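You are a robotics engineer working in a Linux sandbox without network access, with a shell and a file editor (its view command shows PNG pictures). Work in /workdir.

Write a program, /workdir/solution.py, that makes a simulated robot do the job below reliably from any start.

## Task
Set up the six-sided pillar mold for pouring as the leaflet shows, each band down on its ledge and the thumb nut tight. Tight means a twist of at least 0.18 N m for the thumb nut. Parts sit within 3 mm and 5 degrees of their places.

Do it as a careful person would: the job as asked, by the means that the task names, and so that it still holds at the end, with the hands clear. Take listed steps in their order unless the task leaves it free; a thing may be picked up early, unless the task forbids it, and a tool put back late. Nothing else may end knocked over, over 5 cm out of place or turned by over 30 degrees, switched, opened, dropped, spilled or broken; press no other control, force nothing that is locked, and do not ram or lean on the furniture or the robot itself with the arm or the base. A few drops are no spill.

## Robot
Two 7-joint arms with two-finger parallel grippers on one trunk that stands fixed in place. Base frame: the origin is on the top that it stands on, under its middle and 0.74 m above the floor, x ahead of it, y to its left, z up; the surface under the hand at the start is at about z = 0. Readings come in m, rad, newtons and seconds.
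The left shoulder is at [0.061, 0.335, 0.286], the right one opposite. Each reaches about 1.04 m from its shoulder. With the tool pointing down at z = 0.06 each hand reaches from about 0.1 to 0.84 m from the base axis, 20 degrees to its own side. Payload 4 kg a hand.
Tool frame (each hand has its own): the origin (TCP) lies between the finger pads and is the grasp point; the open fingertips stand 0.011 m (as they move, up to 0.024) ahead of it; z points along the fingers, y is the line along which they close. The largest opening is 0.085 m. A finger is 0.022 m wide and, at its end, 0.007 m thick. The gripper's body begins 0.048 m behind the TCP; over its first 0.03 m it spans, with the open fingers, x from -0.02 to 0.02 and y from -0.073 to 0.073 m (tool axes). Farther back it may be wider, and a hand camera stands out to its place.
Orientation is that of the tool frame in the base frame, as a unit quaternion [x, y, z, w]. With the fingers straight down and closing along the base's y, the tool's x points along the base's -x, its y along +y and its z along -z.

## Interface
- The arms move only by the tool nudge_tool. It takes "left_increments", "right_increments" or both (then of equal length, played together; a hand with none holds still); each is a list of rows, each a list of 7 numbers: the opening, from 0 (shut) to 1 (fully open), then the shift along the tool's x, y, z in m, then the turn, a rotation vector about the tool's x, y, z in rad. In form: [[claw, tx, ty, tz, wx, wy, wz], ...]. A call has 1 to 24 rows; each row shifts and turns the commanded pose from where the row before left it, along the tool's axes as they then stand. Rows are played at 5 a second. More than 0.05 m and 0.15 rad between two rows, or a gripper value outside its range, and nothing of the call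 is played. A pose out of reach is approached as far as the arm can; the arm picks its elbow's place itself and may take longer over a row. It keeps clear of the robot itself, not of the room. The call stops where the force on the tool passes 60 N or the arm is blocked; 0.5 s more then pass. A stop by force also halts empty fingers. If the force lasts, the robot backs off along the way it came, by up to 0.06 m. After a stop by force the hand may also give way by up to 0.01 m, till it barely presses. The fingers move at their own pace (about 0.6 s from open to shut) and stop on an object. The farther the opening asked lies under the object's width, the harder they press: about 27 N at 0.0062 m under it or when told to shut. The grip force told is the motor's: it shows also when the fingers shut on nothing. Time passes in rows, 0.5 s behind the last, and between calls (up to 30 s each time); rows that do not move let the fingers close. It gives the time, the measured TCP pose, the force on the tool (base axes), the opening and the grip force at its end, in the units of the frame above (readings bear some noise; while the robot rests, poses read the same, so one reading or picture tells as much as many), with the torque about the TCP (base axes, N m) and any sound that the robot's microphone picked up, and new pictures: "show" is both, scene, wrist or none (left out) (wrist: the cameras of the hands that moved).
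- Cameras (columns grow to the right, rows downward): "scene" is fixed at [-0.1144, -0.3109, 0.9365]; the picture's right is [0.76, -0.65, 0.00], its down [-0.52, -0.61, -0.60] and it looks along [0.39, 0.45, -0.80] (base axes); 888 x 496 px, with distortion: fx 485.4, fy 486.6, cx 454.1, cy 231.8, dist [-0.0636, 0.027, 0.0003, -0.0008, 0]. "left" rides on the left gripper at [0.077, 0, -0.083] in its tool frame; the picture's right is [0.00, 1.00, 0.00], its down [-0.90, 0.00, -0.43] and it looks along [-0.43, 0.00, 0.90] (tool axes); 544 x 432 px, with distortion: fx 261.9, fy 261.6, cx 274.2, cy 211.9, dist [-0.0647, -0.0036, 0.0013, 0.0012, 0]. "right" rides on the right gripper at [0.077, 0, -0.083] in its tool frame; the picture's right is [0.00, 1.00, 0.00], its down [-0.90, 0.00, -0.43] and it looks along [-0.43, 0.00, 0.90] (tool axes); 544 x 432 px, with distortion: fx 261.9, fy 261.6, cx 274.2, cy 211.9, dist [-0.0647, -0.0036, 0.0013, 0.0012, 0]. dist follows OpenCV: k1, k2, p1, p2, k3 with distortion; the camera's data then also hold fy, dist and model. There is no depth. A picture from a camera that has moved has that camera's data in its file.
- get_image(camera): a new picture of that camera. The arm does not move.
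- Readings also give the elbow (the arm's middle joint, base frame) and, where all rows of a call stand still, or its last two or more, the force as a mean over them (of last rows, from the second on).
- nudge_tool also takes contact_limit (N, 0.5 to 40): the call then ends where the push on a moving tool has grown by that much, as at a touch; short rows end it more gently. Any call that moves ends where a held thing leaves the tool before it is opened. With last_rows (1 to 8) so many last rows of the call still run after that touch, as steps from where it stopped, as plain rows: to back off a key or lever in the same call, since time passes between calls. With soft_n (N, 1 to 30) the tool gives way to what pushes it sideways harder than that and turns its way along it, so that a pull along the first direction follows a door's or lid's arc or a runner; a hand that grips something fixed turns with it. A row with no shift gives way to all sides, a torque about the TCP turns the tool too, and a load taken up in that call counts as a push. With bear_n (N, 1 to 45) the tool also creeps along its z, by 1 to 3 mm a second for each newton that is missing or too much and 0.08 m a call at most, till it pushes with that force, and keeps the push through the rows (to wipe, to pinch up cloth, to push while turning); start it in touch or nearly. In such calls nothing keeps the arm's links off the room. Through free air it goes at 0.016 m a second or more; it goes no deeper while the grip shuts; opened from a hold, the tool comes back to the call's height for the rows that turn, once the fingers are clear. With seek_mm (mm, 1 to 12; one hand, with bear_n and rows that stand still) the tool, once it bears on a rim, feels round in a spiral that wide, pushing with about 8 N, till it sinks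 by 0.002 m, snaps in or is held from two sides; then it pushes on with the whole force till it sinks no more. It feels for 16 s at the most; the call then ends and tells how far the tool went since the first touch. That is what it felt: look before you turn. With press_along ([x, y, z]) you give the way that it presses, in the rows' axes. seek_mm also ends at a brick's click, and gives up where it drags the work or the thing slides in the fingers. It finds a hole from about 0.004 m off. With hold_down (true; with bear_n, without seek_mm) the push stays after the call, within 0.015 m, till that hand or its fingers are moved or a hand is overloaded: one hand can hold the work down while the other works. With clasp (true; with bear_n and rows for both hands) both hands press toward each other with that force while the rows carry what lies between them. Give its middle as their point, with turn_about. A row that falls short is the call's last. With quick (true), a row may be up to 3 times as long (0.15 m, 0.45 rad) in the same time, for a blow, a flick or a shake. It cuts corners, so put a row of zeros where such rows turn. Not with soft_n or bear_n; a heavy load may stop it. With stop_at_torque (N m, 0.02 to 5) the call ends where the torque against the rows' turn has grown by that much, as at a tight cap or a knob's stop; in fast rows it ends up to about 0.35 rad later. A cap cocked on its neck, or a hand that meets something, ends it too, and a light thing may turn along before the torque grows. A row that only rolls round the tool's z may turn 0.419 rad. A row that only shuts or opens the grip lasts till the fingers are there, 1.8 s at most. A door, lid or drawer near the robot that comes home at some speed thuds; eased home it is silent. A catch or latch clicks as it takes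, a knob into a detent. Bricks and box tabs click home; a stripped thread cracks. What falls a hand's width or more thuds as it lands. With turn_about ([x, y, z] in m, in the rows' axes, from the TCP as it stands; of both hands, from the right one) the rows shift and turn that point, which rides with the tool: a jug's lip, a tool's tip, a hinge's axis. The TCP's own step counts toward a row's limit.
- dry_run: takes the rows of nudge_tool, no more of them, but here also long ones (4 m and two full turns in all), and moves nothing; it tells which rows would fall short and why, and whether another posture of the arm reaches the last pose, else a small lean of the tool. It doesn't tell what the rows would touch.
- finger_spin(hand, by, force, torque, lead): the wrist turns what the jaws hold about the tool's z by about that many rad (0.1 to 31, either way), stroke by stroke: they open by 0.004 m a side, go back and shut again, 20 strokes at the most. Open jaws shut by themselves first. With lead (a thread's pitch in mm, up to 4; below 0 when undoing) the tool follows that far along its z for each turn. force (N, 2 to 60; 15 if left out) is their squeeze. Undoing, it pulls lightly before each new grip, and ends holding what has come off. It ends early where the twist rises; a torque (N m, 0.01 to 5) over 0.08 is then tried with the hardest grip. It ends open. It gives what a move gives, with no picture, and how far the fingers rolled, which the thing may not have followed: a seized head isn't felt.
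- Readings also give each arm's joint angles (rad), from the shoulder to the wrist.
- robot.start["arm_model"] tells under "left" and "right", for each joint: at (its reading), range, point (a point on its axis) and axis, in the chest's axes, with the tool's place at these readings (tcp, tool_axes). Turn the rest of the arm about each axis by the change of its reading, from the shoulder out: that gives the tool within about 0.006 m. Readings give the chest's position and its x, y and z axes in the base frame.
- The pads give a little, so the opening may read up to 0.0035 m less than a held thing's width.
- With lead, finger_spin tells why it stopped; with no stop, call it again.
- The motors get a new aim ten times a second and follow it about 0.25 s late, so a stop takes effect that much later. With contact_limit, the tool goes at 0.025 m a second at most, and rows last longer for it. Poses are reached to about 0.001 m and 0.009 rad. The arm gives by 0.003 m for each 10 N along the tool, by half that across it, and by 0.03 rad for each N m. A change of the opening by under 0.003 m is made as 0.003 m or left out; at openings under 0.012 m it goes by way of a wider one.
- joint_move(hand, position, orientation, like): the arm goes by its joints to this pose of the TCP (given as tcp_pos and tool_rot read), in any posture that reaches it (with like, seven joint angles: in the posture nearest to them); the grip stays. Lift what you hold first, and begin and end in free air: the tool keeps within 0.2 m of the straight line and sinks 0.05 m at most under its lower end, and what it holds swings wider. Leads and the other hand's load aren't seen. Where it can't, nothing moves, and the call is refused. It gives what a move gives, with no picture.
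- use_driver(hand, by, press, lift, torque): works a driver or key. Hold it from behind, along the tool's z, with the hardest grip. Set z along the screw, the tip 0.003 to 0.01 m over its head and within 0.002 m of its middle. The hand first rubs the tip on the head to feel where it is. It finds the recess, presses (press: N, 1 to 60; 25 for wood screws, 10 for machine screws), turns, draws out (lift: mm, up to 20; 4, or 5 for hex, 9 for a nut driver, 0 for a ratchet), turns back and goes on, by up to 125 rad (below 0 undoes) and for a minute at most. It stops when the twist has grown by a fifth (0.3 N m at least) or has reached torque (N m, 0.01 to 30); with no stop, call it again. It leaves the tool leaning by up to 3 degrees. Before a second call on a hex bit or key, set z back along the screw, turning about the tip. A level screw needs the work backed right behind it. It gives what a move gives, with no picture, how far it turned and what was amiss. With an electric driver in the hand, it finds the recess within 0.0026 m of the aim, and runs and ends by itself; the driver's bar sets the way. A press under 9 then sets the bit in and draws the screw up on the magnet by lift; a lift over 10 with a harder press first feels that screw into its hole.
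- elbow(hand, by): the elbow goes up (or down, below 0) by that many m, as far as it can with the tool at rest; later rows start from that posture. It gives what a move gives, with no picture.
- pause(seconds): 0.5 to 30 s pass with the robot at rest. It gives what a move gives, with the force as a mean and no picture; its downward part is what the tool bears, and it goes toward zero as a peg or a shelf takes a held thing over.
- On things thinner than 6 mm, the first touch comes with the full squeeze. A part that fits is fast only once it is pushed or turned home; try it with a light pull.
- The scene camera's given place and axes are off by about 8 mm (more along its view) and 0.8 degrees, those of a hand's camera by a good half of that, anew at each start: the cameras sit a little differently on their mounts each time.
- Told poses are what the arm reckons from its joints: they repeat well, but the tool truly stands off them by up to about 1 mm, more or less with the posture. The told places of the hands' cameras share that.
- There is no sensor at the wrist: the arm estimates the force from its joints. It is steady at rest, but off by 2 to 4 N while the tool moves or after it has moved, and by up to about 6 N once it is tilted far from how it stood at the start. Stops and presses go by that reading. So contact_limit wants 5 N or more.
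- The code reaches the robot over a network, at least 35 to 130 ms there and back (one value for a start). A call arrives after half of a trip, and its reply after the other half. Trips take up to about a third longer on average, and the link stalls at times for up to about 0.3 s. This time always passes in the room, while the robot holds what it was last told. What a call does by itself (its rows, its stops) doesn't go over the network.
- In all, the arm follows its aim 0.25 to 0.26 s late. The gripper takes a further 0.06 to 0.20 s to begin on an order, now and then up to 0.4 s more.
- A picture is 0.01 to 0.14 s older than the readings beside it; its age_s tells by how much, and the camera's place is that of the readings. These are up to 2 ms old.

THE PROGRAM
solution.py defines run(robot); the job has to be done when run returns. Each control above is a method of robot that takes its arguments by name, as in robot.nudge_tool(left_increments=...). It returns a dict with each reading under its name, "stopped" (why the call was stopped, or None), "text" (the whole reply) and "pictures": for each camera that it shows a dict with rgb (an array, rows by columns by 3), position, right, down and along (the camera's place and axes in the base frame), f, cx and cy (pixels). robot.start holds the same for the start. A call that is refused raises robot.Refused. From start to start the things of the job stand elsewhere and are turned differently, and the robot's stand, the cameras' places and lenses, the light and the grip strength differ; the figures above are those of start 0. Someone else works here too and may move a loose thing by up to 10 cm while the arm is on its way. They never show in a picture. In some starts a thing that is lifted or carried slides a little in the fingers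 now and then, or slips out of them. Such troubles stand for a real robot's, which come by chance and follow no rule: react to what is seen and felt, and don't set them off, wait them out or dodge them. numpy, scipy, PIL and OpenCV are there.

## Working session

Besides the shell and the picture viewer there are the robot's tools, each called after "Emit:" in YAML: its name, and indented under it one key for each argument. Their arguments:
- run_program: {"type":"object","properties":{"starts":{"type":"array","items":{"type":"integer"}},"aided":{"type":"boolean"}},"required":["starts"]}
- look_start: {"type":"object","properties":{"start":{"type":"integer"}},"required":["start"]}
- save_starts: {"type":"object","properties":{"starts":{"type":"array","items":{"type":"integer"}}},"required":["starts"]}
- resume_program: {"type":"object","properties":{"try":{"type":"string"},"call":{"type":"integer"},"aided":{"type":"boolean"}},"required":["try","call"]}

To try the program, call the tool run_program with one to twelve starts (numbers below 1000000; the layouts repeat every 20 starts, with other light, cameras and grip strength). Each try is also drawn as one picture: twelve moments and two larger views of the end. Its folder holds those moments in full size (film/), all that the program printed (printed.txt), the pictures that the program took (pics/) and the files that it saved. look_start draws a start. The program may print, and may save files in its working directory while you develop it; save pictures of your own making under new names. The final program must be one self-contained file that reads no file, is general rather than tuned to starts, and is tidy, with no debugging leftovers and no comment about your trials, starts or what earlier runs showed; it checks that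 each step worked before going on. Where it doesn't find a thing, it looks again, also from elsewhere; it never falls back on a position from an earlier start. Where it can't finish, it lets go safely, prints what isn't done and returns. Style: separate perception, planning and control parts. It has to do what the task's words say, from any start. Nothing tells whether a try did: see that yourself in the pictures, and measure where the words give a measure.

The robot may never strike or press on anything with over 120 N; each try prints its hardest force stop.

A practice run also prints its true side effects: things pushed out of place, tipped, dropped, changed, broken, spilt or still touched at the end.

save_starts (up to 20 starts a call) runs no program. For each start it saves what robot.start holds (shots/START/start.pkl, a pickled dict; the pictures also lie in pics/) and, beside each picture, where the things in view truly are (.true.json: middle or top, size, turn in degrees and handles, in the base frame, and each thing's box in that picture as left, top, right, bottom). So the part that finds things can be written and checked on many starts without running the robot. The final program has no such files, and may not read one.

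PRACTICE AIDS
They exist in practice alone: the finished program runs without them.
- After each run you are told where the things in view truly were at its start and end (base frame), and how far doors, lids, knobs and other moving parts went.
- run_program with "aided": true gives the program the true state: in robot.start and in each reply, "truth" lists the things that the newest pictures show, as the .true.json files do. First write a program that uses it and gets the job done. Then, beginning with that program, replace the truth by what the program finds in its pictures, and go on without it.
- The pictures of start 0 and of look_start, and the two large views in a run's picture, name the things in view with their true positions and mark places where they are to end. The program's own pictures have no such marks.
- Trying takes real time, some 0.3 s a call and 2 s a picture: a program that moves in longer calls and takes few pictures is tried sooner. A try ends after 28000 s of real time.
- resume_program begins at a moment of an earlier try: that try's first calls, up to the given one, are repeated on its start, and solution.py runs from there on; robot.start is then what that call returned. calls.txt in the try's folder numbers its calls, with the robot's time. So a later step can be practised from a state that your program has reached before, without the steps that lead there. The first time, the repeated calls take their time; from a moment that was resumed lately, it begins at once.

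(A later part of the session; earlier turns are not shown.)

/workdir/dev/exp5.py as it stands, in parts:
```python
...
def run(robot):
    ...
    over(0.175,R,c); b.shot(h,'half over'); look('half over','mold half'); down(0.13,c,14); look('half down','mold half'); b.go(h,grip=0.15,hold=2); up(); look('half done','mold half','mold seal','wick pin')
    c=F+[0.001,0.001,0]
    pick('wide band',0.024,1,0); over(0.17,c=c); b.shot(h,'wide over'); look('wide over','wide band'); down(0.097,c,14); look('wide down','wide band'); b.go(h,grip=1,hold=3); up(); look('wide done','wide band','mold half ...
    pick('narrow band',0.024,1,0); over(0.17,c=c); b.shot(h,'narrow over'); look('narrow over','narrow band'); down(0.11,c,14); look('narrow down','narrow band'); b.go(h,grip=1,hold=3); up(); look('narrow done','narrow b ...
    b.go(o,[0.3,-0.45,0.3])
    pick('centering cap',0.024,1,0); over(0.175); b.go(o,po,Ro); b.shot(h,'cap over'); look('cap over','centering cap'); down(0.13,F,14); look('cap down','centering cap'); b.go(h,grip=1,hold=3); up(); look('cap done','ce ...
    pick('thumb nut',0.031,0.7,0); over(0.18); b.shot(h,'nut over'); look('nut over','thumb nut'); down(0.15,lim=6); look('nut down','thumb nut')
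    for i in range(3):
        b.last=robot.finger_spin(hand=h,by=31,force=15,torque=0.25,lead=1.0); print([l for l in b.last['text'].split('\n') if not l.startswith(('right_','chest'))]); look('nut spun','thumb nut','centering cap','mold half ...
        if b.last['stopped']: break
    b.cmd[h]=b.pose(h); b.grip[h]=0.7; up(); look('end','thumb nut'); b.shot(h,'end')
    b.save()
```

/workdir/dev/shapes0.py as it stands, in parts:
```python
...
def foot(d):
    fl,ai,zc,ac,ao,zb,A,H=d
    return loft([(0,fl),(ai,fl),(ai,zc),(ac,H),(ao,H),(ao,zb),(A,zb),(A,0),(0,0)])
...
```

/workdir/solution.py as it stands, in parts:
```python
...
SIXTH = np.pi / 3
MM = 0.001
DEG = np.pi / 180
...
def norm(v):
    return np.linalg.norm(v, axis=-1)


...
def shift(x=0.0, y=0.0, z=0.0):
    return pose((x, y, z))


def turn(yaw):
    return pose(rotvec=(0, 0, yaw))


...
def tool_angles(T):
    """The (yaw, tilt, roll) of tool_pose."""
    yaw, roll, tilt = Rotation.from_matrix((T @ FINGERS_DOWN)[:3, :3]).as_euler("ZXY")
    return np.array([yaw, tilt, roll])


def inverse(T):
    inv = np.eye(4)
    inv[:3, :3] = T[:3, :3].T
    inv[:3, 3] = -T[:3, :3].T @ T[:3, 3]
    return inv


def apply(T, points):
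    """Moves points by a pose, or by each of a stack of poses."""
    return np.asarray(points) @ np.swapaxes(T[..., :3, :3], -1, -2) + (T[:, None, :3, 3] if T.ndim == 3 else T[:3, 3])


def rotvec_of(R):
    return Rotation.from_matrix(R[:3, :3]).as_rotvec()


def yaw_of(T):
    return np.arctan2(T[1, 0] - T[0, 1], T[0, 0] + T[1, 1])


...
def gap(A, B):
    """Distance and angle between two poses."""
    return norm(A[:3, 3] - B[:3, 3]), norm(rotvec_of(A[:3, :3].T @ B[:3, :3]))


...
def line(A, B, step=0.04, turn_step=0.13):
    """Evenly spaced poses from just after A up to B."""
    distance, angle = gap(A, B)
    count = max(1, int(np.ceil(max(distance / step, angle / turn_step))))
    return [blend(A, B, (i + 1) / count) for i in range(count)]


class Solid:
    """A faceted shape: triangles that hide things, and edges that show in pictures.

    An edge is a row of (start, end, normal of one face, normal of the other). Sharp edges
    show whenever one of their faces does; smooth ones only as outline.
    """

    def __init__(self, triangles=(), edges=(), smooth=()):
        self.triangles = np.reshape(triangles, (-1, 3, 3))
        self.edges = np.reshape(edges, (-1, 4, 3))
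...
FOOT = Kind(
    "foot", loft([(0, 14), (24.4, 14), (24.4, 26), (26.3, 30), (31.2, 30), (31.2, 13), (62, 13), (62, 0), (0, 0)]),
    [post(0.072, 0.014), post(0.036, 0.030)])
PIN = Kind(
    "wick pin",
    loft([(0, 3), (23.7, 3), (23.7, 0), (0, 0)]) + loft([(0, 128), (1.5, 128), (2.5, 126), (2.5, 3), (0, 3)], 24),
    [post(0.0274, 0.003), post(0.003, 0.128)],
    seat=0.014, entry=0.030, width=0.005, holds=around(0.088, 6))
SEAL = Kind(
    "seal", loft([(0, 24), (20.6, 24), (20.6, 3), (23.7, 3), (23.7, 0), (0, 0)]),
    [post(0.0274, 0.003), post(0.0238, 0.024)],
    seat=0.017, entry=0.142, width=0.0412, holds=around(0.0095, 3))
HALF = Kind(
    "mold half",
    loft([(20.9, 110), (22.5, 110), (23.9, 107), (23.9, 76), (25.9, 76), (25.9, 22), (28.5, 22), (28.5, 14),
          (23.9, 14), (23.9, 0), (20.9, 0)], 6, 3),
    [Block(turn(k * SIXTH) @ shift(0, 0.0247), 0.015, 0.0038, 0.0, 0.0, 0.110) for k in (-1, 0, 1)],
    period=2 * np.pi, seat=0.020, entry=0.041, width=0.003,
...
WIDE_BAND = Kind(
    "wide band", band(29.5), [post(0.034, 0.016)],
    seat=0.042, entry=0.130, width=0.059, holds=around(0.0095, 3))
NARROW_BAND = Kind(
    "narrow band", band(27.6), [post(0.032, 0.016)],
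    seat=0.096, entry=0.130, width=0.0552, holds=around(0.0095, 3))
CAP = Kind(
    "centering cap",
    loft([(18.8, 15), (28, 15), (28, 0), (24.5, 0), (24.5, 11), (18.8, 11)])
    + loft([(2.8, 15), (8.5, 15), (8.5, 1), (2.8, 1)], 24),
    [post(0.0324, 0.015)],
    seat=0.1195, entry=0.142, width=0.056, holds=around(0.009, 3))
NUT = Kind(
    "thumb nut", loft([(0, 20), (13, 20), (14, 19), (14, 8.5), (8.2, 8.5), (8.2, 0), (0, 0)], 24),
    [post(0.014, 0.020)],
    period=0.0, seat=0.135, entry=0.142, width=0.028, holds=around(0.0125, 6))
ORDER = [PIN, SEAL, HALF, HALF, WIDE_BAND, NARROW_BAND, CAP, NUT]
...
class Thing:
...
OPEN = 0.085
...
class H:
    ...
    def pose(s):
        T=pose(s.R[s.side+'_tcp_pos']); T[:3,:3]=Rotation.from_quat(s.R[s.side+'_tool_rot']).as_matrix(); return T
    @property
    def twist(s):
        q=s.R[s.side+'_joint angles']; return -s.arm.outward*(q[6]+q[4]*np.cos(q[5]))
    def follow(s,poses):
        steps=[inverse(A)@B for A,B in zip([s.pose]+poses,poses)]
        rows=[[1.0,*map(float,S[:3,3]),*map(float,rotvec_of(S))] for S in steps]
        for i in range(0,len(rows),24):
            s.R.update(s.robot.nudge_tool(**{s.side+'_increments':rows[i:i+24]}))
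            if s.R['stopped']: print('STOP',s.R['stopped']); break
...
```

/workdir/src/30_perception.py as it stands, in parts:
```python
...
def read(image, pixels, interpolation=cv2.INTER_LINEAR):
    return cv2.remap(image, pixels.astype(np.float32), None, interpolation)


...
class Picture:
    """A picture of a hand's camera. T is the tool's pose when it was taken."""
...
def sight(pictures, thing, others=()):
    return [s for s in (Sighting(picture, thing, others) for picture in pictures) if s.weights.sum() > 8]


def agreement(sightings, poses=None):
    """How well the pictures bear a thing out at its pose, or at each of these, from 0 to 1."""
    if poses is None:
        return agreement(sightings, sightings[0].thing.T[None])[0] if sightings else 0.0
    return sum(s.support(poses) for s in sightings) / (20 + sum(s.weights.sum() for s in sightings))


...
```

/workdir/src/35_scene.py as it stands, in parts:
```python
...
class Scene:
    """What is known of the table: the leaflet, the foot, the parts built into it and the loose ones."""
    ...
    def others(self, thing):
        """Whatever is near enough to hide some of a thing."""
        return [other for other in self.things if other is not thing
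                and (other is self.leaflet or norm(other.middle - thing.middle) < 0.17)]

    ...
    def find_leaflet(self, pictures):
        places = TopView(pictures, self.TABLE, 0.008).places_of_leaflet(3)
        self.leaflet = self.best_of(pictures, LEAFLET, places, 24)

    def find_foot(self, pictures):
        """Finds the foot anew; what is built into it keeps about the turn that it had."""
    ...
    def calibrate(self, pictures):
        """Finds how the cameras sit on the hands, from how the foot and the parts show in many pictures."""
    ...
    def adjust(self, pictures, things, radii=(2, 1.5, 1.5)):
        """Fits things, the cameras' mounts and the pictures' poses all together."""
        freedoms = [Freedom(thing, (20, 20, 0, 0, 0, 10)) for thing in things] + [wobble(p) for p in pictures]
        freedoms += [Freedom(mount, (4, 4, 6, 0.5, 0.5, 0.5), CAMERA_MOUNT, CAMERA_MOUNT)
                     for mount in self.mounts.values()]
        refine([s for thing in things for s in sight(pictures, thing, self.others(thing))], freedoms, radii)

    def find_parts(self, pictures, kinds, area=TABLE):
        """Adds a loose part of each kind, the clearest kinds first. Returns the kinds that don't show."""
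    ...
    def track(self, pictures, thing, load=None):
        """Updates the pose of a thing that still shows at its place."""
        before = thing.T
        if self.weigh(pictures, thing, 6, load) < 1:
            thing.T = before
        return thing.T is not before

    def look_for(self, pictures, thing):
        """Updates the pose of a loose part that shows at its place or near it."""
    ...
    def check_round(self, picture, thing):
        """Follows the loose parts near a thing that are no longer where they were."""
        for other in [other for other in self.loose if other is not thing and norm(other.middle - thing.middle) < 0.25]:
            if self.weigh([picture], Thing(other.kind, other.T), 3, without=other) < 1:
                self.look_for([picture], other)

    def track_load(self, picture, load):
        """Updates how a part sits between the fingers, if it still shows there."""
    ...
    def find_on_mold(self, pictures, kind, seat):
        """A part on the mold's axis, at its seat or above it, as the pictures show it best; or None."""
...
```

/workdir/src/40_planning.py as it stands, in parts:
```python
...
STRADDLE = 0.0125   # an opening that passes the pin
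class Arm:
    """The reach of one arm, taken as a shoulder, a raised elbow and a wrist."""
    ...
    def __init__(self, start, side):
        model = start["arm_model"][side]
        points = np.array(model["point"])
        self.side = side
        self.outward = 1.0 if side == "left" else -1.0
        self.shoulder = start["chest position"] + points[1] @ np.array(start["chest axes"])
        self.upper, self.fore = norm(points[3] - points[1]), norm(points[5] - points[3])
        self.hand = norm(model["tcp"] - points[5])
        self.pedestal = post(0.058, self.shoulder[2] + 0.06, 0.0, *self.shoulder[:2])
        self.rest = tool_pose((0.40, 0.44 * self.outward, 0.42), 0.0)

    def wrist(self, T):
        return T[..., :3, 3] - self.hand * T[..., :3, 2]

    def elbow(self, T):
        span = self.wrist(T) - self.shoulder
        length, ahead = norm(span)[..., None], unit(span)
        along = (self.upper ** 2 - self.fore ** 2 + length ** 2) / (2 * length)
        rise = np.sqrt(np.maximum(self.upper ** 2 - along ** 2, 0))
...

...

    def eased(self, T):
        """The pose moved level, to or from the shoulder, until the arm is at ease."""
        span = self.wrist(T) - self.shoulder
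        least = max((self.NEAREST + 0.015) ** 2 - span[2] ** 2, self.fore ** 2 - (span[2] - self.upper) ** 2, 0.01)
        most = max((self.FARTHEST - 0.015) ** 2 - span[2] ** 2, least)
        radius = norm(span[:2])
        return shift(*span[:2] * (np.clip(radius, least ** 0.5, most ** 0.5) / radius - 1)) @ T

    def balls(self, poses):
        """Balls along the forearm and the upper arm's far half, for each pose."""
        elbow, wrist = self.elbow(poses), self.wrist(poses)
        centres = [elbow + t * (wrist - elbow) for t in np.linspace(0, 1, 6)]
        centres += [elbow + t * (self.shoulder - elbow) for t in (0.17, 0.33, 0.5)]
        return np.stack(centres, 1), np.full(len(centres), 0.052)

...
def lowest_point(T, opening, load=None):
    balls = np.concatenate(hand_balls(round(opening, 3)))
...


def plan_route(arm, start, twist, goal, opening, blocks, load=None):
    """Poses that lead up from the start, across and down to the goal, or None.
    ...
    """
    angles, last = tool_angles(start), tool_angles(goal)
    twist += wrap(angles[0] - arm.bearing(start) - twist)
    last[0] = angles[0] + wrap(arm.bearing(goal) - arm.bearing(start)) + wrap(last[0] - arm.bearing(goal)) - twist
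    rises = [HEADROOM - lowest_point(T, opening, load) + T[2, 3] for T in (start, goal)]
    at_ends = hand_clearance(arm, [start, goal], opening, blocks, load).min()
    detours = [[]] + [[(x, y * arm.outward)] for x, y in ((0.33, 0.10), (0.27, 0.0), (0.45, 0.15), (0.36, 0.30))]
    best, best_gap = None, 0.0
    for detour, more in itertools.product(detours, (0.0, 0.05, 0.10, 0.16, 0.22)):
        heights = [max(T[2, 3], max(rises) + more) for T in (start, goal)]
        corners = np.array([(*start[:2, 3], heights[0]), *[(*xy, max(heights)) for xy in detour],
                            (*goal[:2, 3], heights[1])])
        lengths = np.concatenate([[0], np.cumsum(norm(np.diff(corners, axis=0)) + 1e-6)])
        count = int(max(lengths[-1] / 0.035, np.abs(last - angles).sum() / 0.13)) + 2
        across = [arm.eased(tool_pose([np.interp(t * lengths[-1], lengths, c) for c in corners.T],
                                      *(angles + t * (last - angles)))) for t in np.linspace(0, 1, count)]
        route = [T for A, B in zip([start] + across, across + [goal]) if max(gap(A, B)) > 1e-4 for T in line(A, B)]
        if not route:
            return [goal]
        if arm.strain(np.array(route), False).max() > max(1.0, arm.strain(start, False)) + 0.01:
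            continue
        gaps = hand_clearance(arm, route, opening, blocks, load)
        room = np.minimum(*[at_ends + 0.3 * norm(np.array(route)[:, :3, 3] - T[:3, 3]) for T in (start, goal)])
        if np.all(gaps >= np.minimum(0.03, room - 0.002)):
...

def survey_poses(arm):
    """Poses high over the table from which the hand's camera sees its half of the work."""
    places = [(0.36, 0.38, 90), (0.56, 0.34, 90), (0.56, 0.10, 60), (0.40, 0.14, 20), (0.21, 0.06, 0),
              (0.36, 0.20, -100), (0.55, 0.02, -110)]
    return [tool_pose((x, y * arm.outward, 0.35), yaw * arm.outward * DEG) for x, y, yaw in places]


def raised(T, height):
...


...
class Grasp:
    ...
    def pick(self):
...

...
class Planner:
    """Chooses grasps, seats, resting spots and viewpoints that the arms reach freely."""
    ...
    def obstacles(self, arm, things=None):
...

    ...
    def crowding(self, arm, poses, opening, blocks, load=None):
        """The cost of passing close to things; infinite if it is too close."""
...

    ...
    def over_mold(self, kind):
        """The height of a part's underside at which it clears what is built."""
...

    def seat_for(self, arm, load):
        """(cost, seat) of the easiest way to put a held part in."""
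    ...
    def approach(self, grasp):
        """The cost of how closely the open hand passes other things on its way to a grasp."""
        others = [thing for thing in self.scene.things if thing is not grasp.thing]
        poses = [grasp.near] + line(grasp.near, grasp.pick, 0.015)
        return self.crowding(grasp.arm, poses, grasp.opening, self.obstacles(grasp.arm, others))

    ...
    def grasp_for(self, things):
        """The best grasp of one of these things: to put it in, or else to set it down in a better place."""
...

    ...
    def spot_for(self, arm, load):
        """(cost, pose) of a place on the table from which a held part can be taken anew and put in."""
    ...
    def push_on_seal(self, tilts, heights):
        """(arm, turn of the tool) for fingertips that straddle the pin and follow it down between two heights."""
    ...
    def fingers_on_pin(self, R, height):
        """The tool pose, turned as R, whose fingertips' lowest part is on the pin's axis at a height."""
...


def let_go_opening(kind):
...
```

```bash
cd /workdir && python - <<'E'
s=open('src/40_planning.py').read()
s=s.replace('''    def eased(self, T):
        """The pose moved level, to or from the shoulder, until the arm is at ease."""
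        span = self.wrist(T) - self.shoulder
        least = max((self.NEAREST + 0.015) ** 2 - span[2] ** 2, self.fore ** 2 - (span[2] - self.upper) ** 2, 0.01)
''','''    def eased(self, T, elbow_ahead=False):
        """The pose moved level, to or from the shoulder, until it is well in reach."""
        span = self.wrist(T) - self.shoulder
        least = max((self.NEAREST + 0.01) ** 2 - span[2] ** 2,
                    elbow_ahead * (self.fore ** 2 - (span[2] - self.upper) ** 2), 0.01)
''')
s=s.replace("for detour, more in itertools.product(detours, (0.0, 0.05, 0.10, 0.16, 0.22)):","for detour, elbow_ahead, more in itertools.product(detours, (True, False), (0.0, 0.05, 0.10, 0.16, 0.22)):")
s=s.replace('''*(angles + t * (last - angles)))) for t in np.linspace(0, 1, count)]''','''*(angles + t * (last - angles))), elbow_ahead)
                  for t in np.linspace(0, 1, count)]''')
s=s.replace("(0.40, 0.44 * self.outward, 0.42), 0.0)","(0.35, 0.51 * self.outward, 0.42), 0.5 * self.outward)")
s=s.replace("np.full(len(centres), 0.052)","np.full(len(centres), 0.062)")
s=s.replace("poses = [grasp.near] + line(grasp.near, grasp.pick, 0.015)\n        return self.crowding(grasp.arm, poses, grasp.opening, self.obstacles(grasp.arm, others))",
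"""blocks = self.obstacles(grasp.arm, others)
        poses = line(grasp.hover, grasp.near) + line(grasp.near, grasp.pick, 0.015)
        return (self.crowding(grasp.arm, poses, grasp.opening, blocks)
                + self.crowding(grasp.arm, [grasp.hover, raised(grasp.hover, 0.08)], OPEN, blocks))""")
open('src/40_planning.py','w').write(s)
E
cat > src/50_control.py <<'E'


# ======================================================================================
# Control
# ======================================================================================


class Setback(Exception):
    """A step did not work out. The job goes on from what the cameras then show."""


class Hand:
    """Moves one arm and reads its sensors."""

    def __init__(self, robot, readings, arm, mount):
        self.robot, self.readings, self.arm, self.mount = robot, readings, arm, mount
        self.side = arm.side
        self.asked = OPEN   # the opening that the rows carry
        self.load = None

    def reading(self, name):
        return np.array(self.readings[f"{self.side}_{name}"])

    @property
    def pose(self):
        return pose(self.reading("tcp_pos"), Rotation.from_quat(self.reading("tool_rot")).as_rotvec())

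    @property
    def opening(self):
        return float(self.reading("opening"))

    @property
    def twist(self):
        joints = self.reading("joint angles")
        return -self.arm.outward * (joints[6] + joints[4] * np.cos(joints[5]))

    def call(self, control, **arguments):
        try:
            reply = getattr(self.robot, control)(**arguments)
        except self.robot.Refused as refusal:
            raise Setback(f"{control} was refused: {refusal}")
        self.readings.update(reply)
        return reply

    def play(self, steps, **options):
        """Plays steps given in the tool's frame, up to a stop. Returns the last reply."""
        rows = [[self.asked / OPEN, *map(float, step[:3, 3]), *map(float, rotvec_of(step))] for step in steps]
        for first in range(0, len(rows), 24):
            reply = self.call("nudge_tool", **{f"{self.side}_increments": rows[first:first + 24]}, **options)
            if reply["stopped"]:
                break
        return reply

    def follow(self, poses, **options):
        """Goes through poses. Returns why it was stopped, if it was."""
        return self.play([inverse(A) @ B for A, B in zip([self.pose] + poses, poses)], **options)["stopped"]

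    def travel(self, poses):
        stopped = self.follow(poses)
        if stopped:
            raise Setback(f"the {self.side} hand was stopped: {stopped}")

    def settle(self, goal, within=0.3 * MM):
        """Goes straight to a pose close by and corrects what is left of the error."""
        for _ in range(4):
            distance, angle = gap(self.pose, goal)
            if distance + 0.08 * angle < within + 0.15 * MM:
                break
            self.travel(line(self.pose, goal, 0.025, 0.1))
        distance, angle = gap(self.pose, goal)
        if distance > within + 2 * MM or angle > 3 * DEG:
            raise Setback(f"the {self.side} hand did not get to its place")

    def feel(self, goal, force):
        """Goes straight towards a pose until something resists with a force."""
        for _ in range(4):
            before = self.pose
            stopped = self.follow(line(before, goal, 0.005, 0.05), contact_limit=force)
            if not stopped or gap(before, self.pose)[0] < 2.5 * MM or gap(self.pose, goal)[0] < 3.5 * MM:
                break

    def lift(self, height):
        self.follow(line(self.pose, raised(self.pose, height), 0.015))

    def grip(self, opening):
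        self.asked = opening
        self.play([np.eye(4)] * 2)

    def raise_elbow(self):
        if norm(self.arm.elbow(self.pose) - self.reading("elbow")) > 0.1:
            self.call("elbow", hand=self.side, by=0.3)

    def look(self):
        reply = self.play([np.eye(4)], show="wrist")
        return Picture(reply["pictures"][self.side], self.pose, self.mount, self.opening)

    def effort_at_rest(self):
        """Force and torque on the tool once it stands still."""
        self.call("pause", seconds=0.6)
        return self.reading("mean force"), self.reading("torque")


class Job:
    """The steps of the leaflet, each checked before the next begins."""

    SETBACKS = 9            # allowed for each step
    TWIST_NEEDED = 0.18

    def __init__(self, robot):
        self.scene, readings = Scene(), dict(robot.start)
        arms = [Arm(robot.start, side) for side in ("left", "right")]
        self.hands = {arm: Hand(robot, readings, arm, self.scene.mounts[arm.side]) for arm in arms}
        self.planner = Planner(arms, self.scene)
        self.hand = None    # the one at work; the other waits out of the way

    # ---- Getting about ----

    def go(self, goal):
        """Takes the working hand to a pose by a free way."""
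        hand = self.hand
        other, = [each for each in self.hands.values() if each is not hand]
        blocks = self.planner.obstacles(hand.arm) + other.arm.blocks(other.pose, other.reading("elbow"))
        route = plan_route(hand.arm, hand.pose, hand.twist, goal, max(hand.opening, hand.asked), blocks, hand.load)
        try:
            if route is None:
                raise Setback(f"the {hand.side} hand has no free way")
            hand.travel(route)
            hand.raise_elbow()
            hand.settle(goal, 3 * MM)
        except Setback:
            self.planner.shunned.append((hand.arm, goal))
            raise

    def park(self):
        if self.hand:
            self.go(self.hand.arm.rest)
            self.hand = None

    def use(self, arm):
        if self.hand is not self.hands[arm]:
            self.park()
        self.hand = self.hands[arm]
        return self.hand

    def look_from(self, poses):
        pictures = []
        for T in poses:
            self.go(T)
            pictures.append(self.hand.look())
            self.hand.asked = OPEN
        return pictures

    def look_at(self, point, height, count):
        """Pictures of a point from different sides, by the working hand or else by the other."""
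        for arm in sorted(self.hands, key=lambda arm: self.hands[arm] is not self.hand):
            views = self.planner.views(arm, point, height, count, tool_angles(self.hands[arm].pose)[0])
            if len(views) == count:
                self.use(arm)
                return self.look_from(views)
        raise Setback("there is no free place to look from")

    # ---- Finding things ----

    def get_ready(self):
        for hand in self.hands.values():
            hand.lift(max(0.0, 0.35 - hand.pose[2, 3]))
        for hand in sorted(self.hands.values(), key=lambda hand: -abs(hand.pose[1, 3])):
            self.use(hand.arm)
        self.park()

    def survey(self, kinds):
        """Looks over the whole table for the leaflet, the foot and loose parts of these kinds."""
        scene, pictures = self.scene, []
        for arm in self.hands:
            self.use(arm)
            pictures += self.look_from(survey_poses(arm, len(self.planner.shunned)))
        if not scene.leaflet:
            scene.find_leaflet(pictures)
        scene.loose = []
        scene.find_foot(pictures)
        if not scene.foot:
            raise Setback("the foot is not to be seen")
        if not scene.built:
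            pictures += self.look_closely_at_foot()
            scene.calibrate(pictures)
        missing = scene.find_parts(pictures, kinds)
        if not scene.built:
            scene.adjust(pictures, [scene.foot] + [thing for thing in scene.loose if thing.kind is not HALF])
        return missing

    def look_closely_at_foot(self):
        pictures = []
        for arm in list(self.hands)[::-1]:
            self.use(arm)
            pictures += self.look_from(self.planner.views(arm, self.scene.foot.middle, 0.2, 3, 0.0))
        return pictures

    # ---- Taking a part ----

    def hover_over(self, kind):
        """Brings a hand over a loose part of this kind, and returns the grasp for it as it now lies."""
        scene = self.scene
        for _ in range(4):
            grasp = self.planner.grasp_for([thing for thing in scene.loose if thing.kind is kind])
            if not grasp:
                scene.loose = [thing for thing in scene.loose if thing.kind is not kind]
                raise Setback(f"there is no way to take the {kind.name}")
            hand, planned = self.use(grasp.arm), grasp.pick
            hand.asked = OPEN
            self.go(grasp.hover)
            picture = hand.look()
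            if not scene.look_for([picture], grasp.thing):
                self.lose(grasp.thing)
            scene.check_round(picture, grasp.thing)
            if np.all(np.less(gap(planned, grasp.pick), (0.008, 8 * DEG))) and self.planner.approach(grasp) < np.inf:
                return grasp, picture
        raise Setback(f"the {kind.name} does not stay in its place")

    def lose(self, thing):
        self.scene.loose.remove(thing)
        self.last_seen = thing.middle
        raise Setback(f"the {thing.kind.name} is not where it was")

    def take(self, kind):
        grasp, overview = self.hover_over(kind)
        hand, thing, scene = self.hand, grasp.thing, self.scene
        hand.asked = grasp.opening
        hand.travel(line(hand.pose, grasp.near, 0.03))
        picture = hand.look()
        if not scene.track([picture], thing):
            hand.travel(line(hand.pose, grasp.hover))
            raise Setback(f"the {kind.name} does not show between the fingers")
        scene.track([picture, overview], thing)
        hand.settle(grasp.near)
        hand.feel(grasp.pick, 10)
        if hand.pose[2, 3] > grasp.pick[2, 3] + 2.5 * MM:
            self.planner.shunned.append((hand.arm, grasp.pick))
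            raise Setback(f"the fingers met something above the {kind.name}")
        hand.settle(grasp.pick, 0.6 * MM)
        x, _, z = (inverse(hand.pose) @ grasp.pick)[:3, 3]
        hand.grip(kind.squeeze)
        scene.loose.remove(thing)
        hand.load = Thing(kind, shift(x, 0, z) @ grasp.hold, held=True)
        hand.lift(0.03)
        self.check_load()

    def check_load(self):
        """Looks how the part sits in the working hand. Returns the picture."""
        hand, kind = self.hand, self.hand.load.kind
        picture = hand.look()
        if not (-0.007 < hand.opening - kind.width < 0.004 and self.scene.track_load(picture, hand.load)):
            self.last_seen, hand.load = apply(hand.pose, hand.load.middle), None
            raise Setback(f"the {kind.name} is not in the hand")
        return picture

    def let_go(self):
        """Opens the fingers and draws them up clear. Returns the part as it was left."""
        hand, kind = self.hand, self.hand.load.kind
        thing = Thing(kind, hand.pose @ hand.load.T)
        hand.grip(let_go_opening(kind))
        hand.load = None
        top = max(apply(each.T, each.kind.solid.triangles)[..., 2].max() for each in [thing] + self.scene.mold
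                  if norm((each.middle - thing.middle)[:2]) < 0.04)
        hand.lift(top + 0.015 - lowest_point(hand.pose, hand.opening))
        hand.asked = OPEN
        return thing

    def set_down(self, spot):
        """Stands the held part on the table."""
        hand = self.hand
        self.go(raised(spot, 0.03) @ inverse(hand.load.T))
        self.check_load()
        hand.settle(raised(spot, 0.008) @ inverse(hand.load.T))
        hand.feel(raised(spot, -0.002) @ inverse(hand.load.T), 8)
        if (hand.pose @ hand.load.T)[2, 3] > 3 * MM:
            raise Setback(f"the {hand.load.kind.name} met something above the table")
        thing = self.let_go()
        self.scene.loose.append(Thing(thing.kind, shift(*thing.T[:2, 3]) @ turn(yaw_of(thing.T))))

    # ---- Putting a part in ----

    def tool_for(self, seat, height, aside=(0.0, 0.0)):
        """The tool pose that has the held part over its seat, with its underside at a height."""
        load = self.hand.load
        return self.scene.foot.T @ seat @ shift(*aside, height - load.kind.seat) @ inverse(load.T)

    def load_height(self):
        return (self.hand.pose @ self.hand.load.T)[2, 3]

    def aim(self):
        """Measures the held part and the foot in one picture."""
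        if not self.scene.track([self.check_load()], self.scene.foot, self.hand.load):
            self.foot_lost = True
            raise Setback("the foot is not where it was")

    def put_in(self, seat):
        """Lowers the held part to where it is let go. If it meets a rim, it tries close beside."""
        hand, kind = self.hand, self.hand.load.kind
        outward = np.array([0.0, 0.004 if kind is HALF else 0.0])
        self.go(self.tool_for(seat, self.planner.over_mold(kind), outward))
        self.aim()
        hand.settle(self.tool_for(seat, self.planner.over_mold(kind), outward), 0.8 * MM)
        for aside in TRIES:
            hand.feel(self.tool_for(seat, kind.entry + 0.006, outward), 10)
            self.aim()
            hand.settle(self.tool_for(seat, kind.entry + 0.004, outward + aside))
            if kind is HALF:
                hand.feel(self.tool_for(seat, 0.034, outward + aside), 10)
                if self.load_height() < 0.037:
                    hand.feel(self.tool_for(seat, 0.033, 0.15 * outward + aside), 10)
            if kind is not HALF or self.load_height() < 0.037:
                hand.feel(self.tool_for(seat, kind.release - 1.5 * MM, 0.08 * outward + aside), PUSH.get(kind, 12))
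            if self.load_height() < kind.release + SLACK.get(kind, 2 * MM):
                return
            print(f"the {kind.name} stopped {(self.load_height() - kind.release) / MM:.1f} mm high")
            hand.lift(kind.entry + 0.006 - self.load_height())
        raise Setback(f"the {kind.name} does not go in")

    def press_seal(self):
        """Slides the seal down the pin: with level fingertips at first, then leaning past the pin's top."""
        bottom = SEAL.seat + 0.024
        for tilts, top, end in (((0.0,), 0.168, 0.105), ((-30 * DEG, 30 * DEG), 0.112, bottom - 0.002)):
            arm, R = self.planner.push_on_seal(tilts, (top, end))
            if not arm:
                raise Setback("there is no way to push the seal")
            hand = self.use(arm)
            hand.asked = OPEN
            self.go(raised(self.planner.fingers_on_pin(R, 0.168), 0.02))
            self.scene.track([hand.look()], self.scene.foot)
            hand.grip(STRADDLE)
            hand.settle(self.planner.fingers_on_pin(R, 0.172))
            for aside in [(0, 0)] * 2 + list(0.8 * TRIES[1:7]):
                goal = shift(*aside) @ self.planner.fingers_on_pin(R, end)
                hand.follow(line(hand.pose, raised(goal, -0.008), 0.004), contact_limit=40)
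                left = hand.pose[2, 3] - goal[2, 3]
                print(f"seal push: {left / MM:.1f} mm left", hand.reading("force"))
                if left < 3.5 * MM:
                    break
            hand.travel(line(hand.pose, self.planner.fingers_on_pin(R, 0.18), 0.02))
            hand.asked = OPEN

    def tighten(self):
        """Runs the held nut down and tightens it."""
        hand = self.hand
        for _ in range(6):
            reply = hand.call("finger_spin", hand=hand.side, by=31, force=15, torque=0.3, lead=0.8)
            print("spin", reply["stopped"], reply.get("fingers rolled"), hand.pose[2, 3])
            if reply["stopped"]:
                break

    def confirm(self, kind, seat):
        """Checks by sight that a part sits in its place, and counts it as built in."""
        scene = self.scene
        pictures = self.look_at(apply(scene.foot.T, (0, 0, 0.07)), 0.19, 2)
        part = scene.find_on_mold(pictures, kind, seat)
        if not part:
            raise Setback(f"the {kind.name} does not show on the mold")
        part.T = inverse(scene.foot.T) @ part.T
        error = inverse(seat) @ part.T
        print(f"{kind.name}: {np.round(error[:3, 3] / MM, 1)} mm, {np.round(rotvec_of(error) / DEG, 1)} degrees")
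        scene.built.append(part)

    def build_in(self, kind):
        hand = self.hand
        if not (hand and hand.load):
            self.take(kind)
        hand = self.hand
        _, seat = self.planner.seat_for(hand.arm, hand.load)
        if seat is None:
            _, spot = self.planner.spot_for(hand.arm, hand.load)
            self.set_down(spot)
            return self.build_in(kind)
        self.put_in(seat)
        if kind is NUT:
            self.tighten()
        self.let_go()
        if kind is SEAL:
            self.press_seal()
        self.confirm(kind, seat)

    def run(self):
        self.get_ready()
        print("missing", [kind.name for kind in self.survey(ORDER)])
        for kind in ORDER:
            self.build_in(kind)
        self.park()


TRIES = np.array([(0.0, 0.0)] + [(radius * np.cos(a), radius * np.sin(a))
                                 for radius in (0.001, 0.002) for a in np.array([0, 3, 1, 4, 2, 5]) * SIXTH])
PUSH = {SEAL: 20}
SLACK = {SEAL: 5 * MM, NUT: 1.2 * MM}


def run(robot):
    Job(robot).run()
E
sed -i 's/^def survey_poses(arm):/def survey_poses(arm, round_number):/' src/40_planning.py
cat > dev/tail.py <<'E'


# ---- development hooks ----
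import pickle, traceback
_LOG = []; _TRUTH = {}; _N = [0]
_NAMES = {'mold foot': FOOT, 'wick pin': PIN, 'mold seal': SEAL, 'mold half': HALF, 'wide band': WIDE_BAND, 'narrow band': NARROW_BAND, 'centering cap': CAP, 'thumb nut': NUT}
_call = Hand.call
def _c(self, control, **a):
    r = _call(self, control, **a); _N[0] += 1
    if r.get('pictures') and self.side in r['pictures']:
        d = dict(r['pictures'][self.side]); d.update(hand=self.side, tcp=self.pose, opening=self.opening, truth=r.get('truth'), call=_N[0], tag=' '.join(f.name for f in traceback.extract_stack()[-6:-2]))
        _snap(); _LOG.append(d)
    if r['stopped'] and 'contact' not in str(r['stopped']) or _VERB: _say('   #%d' % _N[0], control, 'stopped:', r['stopped'], self.reading('force'))
    return r
Hand.call = _c
_VERB = False
def _snap():
    if _LOG and 'scene' not in _LOG[-1] and _JOB:
        j = _JOB[0]
        _LOG[-1]['scene'] = [(t.kind.name, t.T, t.held) for t in j.scene.things + [h.load for h in j.hands.values() if h.load]] + _EXTRA
        _LOG[-1]['mount'] = j.scene.mounts[_LOG[-1]['hand']].T
_JOB = []; _EXTRA = []; _OUT = []
def _say(*a):
    _OUT.append(' '.join(str(x) for x in a))
_print = print
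def print(*a):
    _say('>', *a)
    _print(*a)
def _wrap(cls, name, after=None):
    f = getattr(cls, name)
    def g(self, *a, **k):
        r = f(self, *a, **k)
        if after: after(self, r, *a)
        return r
    setattr(cls, name, g)
def _load(sc, r, picture, load):
    _snap()
    d = load.T @ inverse(getattr(load, '_first', load.T)); load._first = getattr(load, '_first', load.T)
    _say('   #%d load %s %s agr %.2f open %.4f drift %s %s' % (_N[0], load.kind.name, r, agreement(sight([picture], load)), _JOB[0].hand.opening, np.round((load.T[:3, 3] - load._first[:3, 3]) / MM, 1), np.round(rotvec_of(d) / DEG, 1)))
_wrap(Scene, 'track_load', _load)
_wrap(Scene, 'track', lambda sc, r, pictures, thing, *a: _say('   #%d track %s %s %s %.1f agr %.2f' % (_N[0], thing.kind.name, r, np.round(thing.T[:2, 3] / MM, 1), yaw_of(thing.T) / DEG, agreement(sight(pictures, thing, sc.others(thing) + [x for x in a if x])))))
_wrap(Hand, 'feel', lambda h, r, goal, f: _say('   #%d feel left %s F %s' % (_N[0], np.round((h.pose[:3, 3] - goal[:3, 3]) / MM, 1), h.reading('force'))))
def run(robot):
    np.set_printoptions(precision=3, suppress=True, linewidth=200)
    job = Job(robot); _JOB.append(job)
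    try: job.run()
    except Exception:
        _print(traceback.format_exc()[-700:])
    _snap()
    pickle.dump(_LOG, open('shots.pkl', 'wb')); open('log.txt', 'w').write('\n'.join(_OUT) + '\n')
E
cat > mk.sh <<'E'
#!/bin/sh
cd /workdir; cat src/*.py > solution.py; [ "$1" = final ] || cat dev/tail.py >> solution.py; python -m pyflakes solution.py 2>/dev/null; python -c "import ast;ast.parse(open('solution.py').read())"; wc -l solution.py
E
chmod +x mk.sh; ./mk.sh; export OMP_NUM_THREADS=1; python dev/t6.py 101 108 112 116 118 119
```

```text
1652 solution.py
101  pin:r0 seal:r-16 Pl0 Pl30 half:l0 half:l0 wide:l16 narr:l8 cap:r0 nut:l0 v33 3s
108  pin:l8 seal:r8 Pl0 Pl-30 half:r0 half:r0 wide:l-16 narr:l0 cap:r8 nut:l8>r0 v33 9s
112  pin:r16 seal:l0 Pl0 Pr-30 half:l0 half:l0 wide:r0 narr:l0 cap:r0 nut:l0 v33 2s
116  pin:l0 seal:r8 Pl0 Pr-30 half:r0 half:l0 wide:l0 narr:l0 cap:l0 nut:r0 v33 2s
118  pin:l8 seal:r0 Pr0 Pr30 half:r0 half:l0 wide:l0 narr:r0 cap:r0 nut:l0 v33 4s
119  pin:l0 seal:r0 Pr0 Pl-30 half:r0 half:l0>r0 wide:r0 narr:r0 cap:r0 nut:l-8>l0 v33 4s
```

Emit:
run_program:
  starts: [122]
  aided: true

```text
start 122: the program ran to its end; ended at 442 s after 294 calls; force stops 1, the hardest at 62 N; side effects: hm half1 is still touched; picture: runs/018_start122/film.png
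truly, at the start (base frame, m): mold foot middle [0.393, 0.024, 0.015], turned -71.0 degrees; wick pin middle [0.404, 0.206, 0.064], turned 93.0 degrees; mold seal middle [0.313, 0.289, 0.012], turned -161.0 degrees; mold half middle [0.262, 0.11, 0.055], turned 84.0 degrees; mold half middle [0.334, 0.446, 0.055], turned 71.0 degrees; wide band middle [0.246, -0.013, 0.008], turned 2.0 degrees; narrow band middle [0.111, -0.028, 0.008], turned -36.0 degrees; centering cap middle [0.474, -0.166, 0.008], turned 177.0 degrees; thumb nut middle [0.151, 0.102, 0.01], turned 83.0 degrees; leaflet middle [0.613, 0.158, 0.133], turned -93.0 degrees
truly, at the end (base frame, m): mold foot middle [0.393, 0.024, 0.015], turned -71.0 degrees; wick pin middle [0.393, 0.024, 0.078], turned 108.0 degrees; mold seal middle [0.394, 0.024, 0.029], turned -132.0 degrees; mold half middle [0.381, 0.02, 0.095], turned 108.0 degrees; mold half middle [0.334, 0.446, 0.055], turned 71.0 degrees; wide band middle [0.246, -0.013, 0.008], turned 2.0 degrees; narrow band middle [0.111, -0.028, 0.008], turned -36.0 degrees; centering cap middle [0.474, -0.166, 0.008], turned 177.0 degrees; thumb nut middle [0.151, 0.102, 0.01], turned 83.0 degrees; leaflet middle [0.613, 0.158, 0.133], turned -93.0 degrees
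missing []
wick pin: [0.  0.4 0.5] mm, [-0.1  0.  -0.3] degrees
seal push: 0.6 mm left [-1.5  3.5 15.7]
seal push: 9.0 mm left [-12.1  -1.6  47.5]
seal push: 9.0 mm left [-2.9  0.7  4.7]
seal push: 0.6 mm left [-9.2 -1.8 27.8]
seal: [ 0.2 -0.8 -0.3] mm, [0.1 0.4 0.3] degrees
the mold half stopped 2.7 mm high
the mold half stopped 2.7 mm high
the mold half stopped 2.9 mm high
the mold half stopped 2.7 mm high
the mold half stopped 3.0 mm high
the mold half stopped 2.5 mm high
the mold half stopped 2.7 mm high
the mold half stopped 3.1 mm high
the mold half stopped 3.0 mm high
the mold half stopped 2.2 mm high
the mold half stopped 2.9 mm high
the mold half stopped 2.7 mm high
the mold half stopped 2.8 mm high
Traceback (most recent call last):
  File "solution.py", line 1648, in run
    try: job.run()
         ~~~~~~~^^
  File "solution.py", line 1591, in run
    self.build_in(kind)
    ~~~~~~~~~~~~~^^^^^^
  File "solution.py", line 1579, in build_in
    self.put_in(seat)
    ~~~~~~~~~~~^^^^^^
  File "solution.py", line 1523, in put_in
    raise Setback(f"the {kind.name} does not go in")
<run_path>.Setback: the mold half does not go in
```

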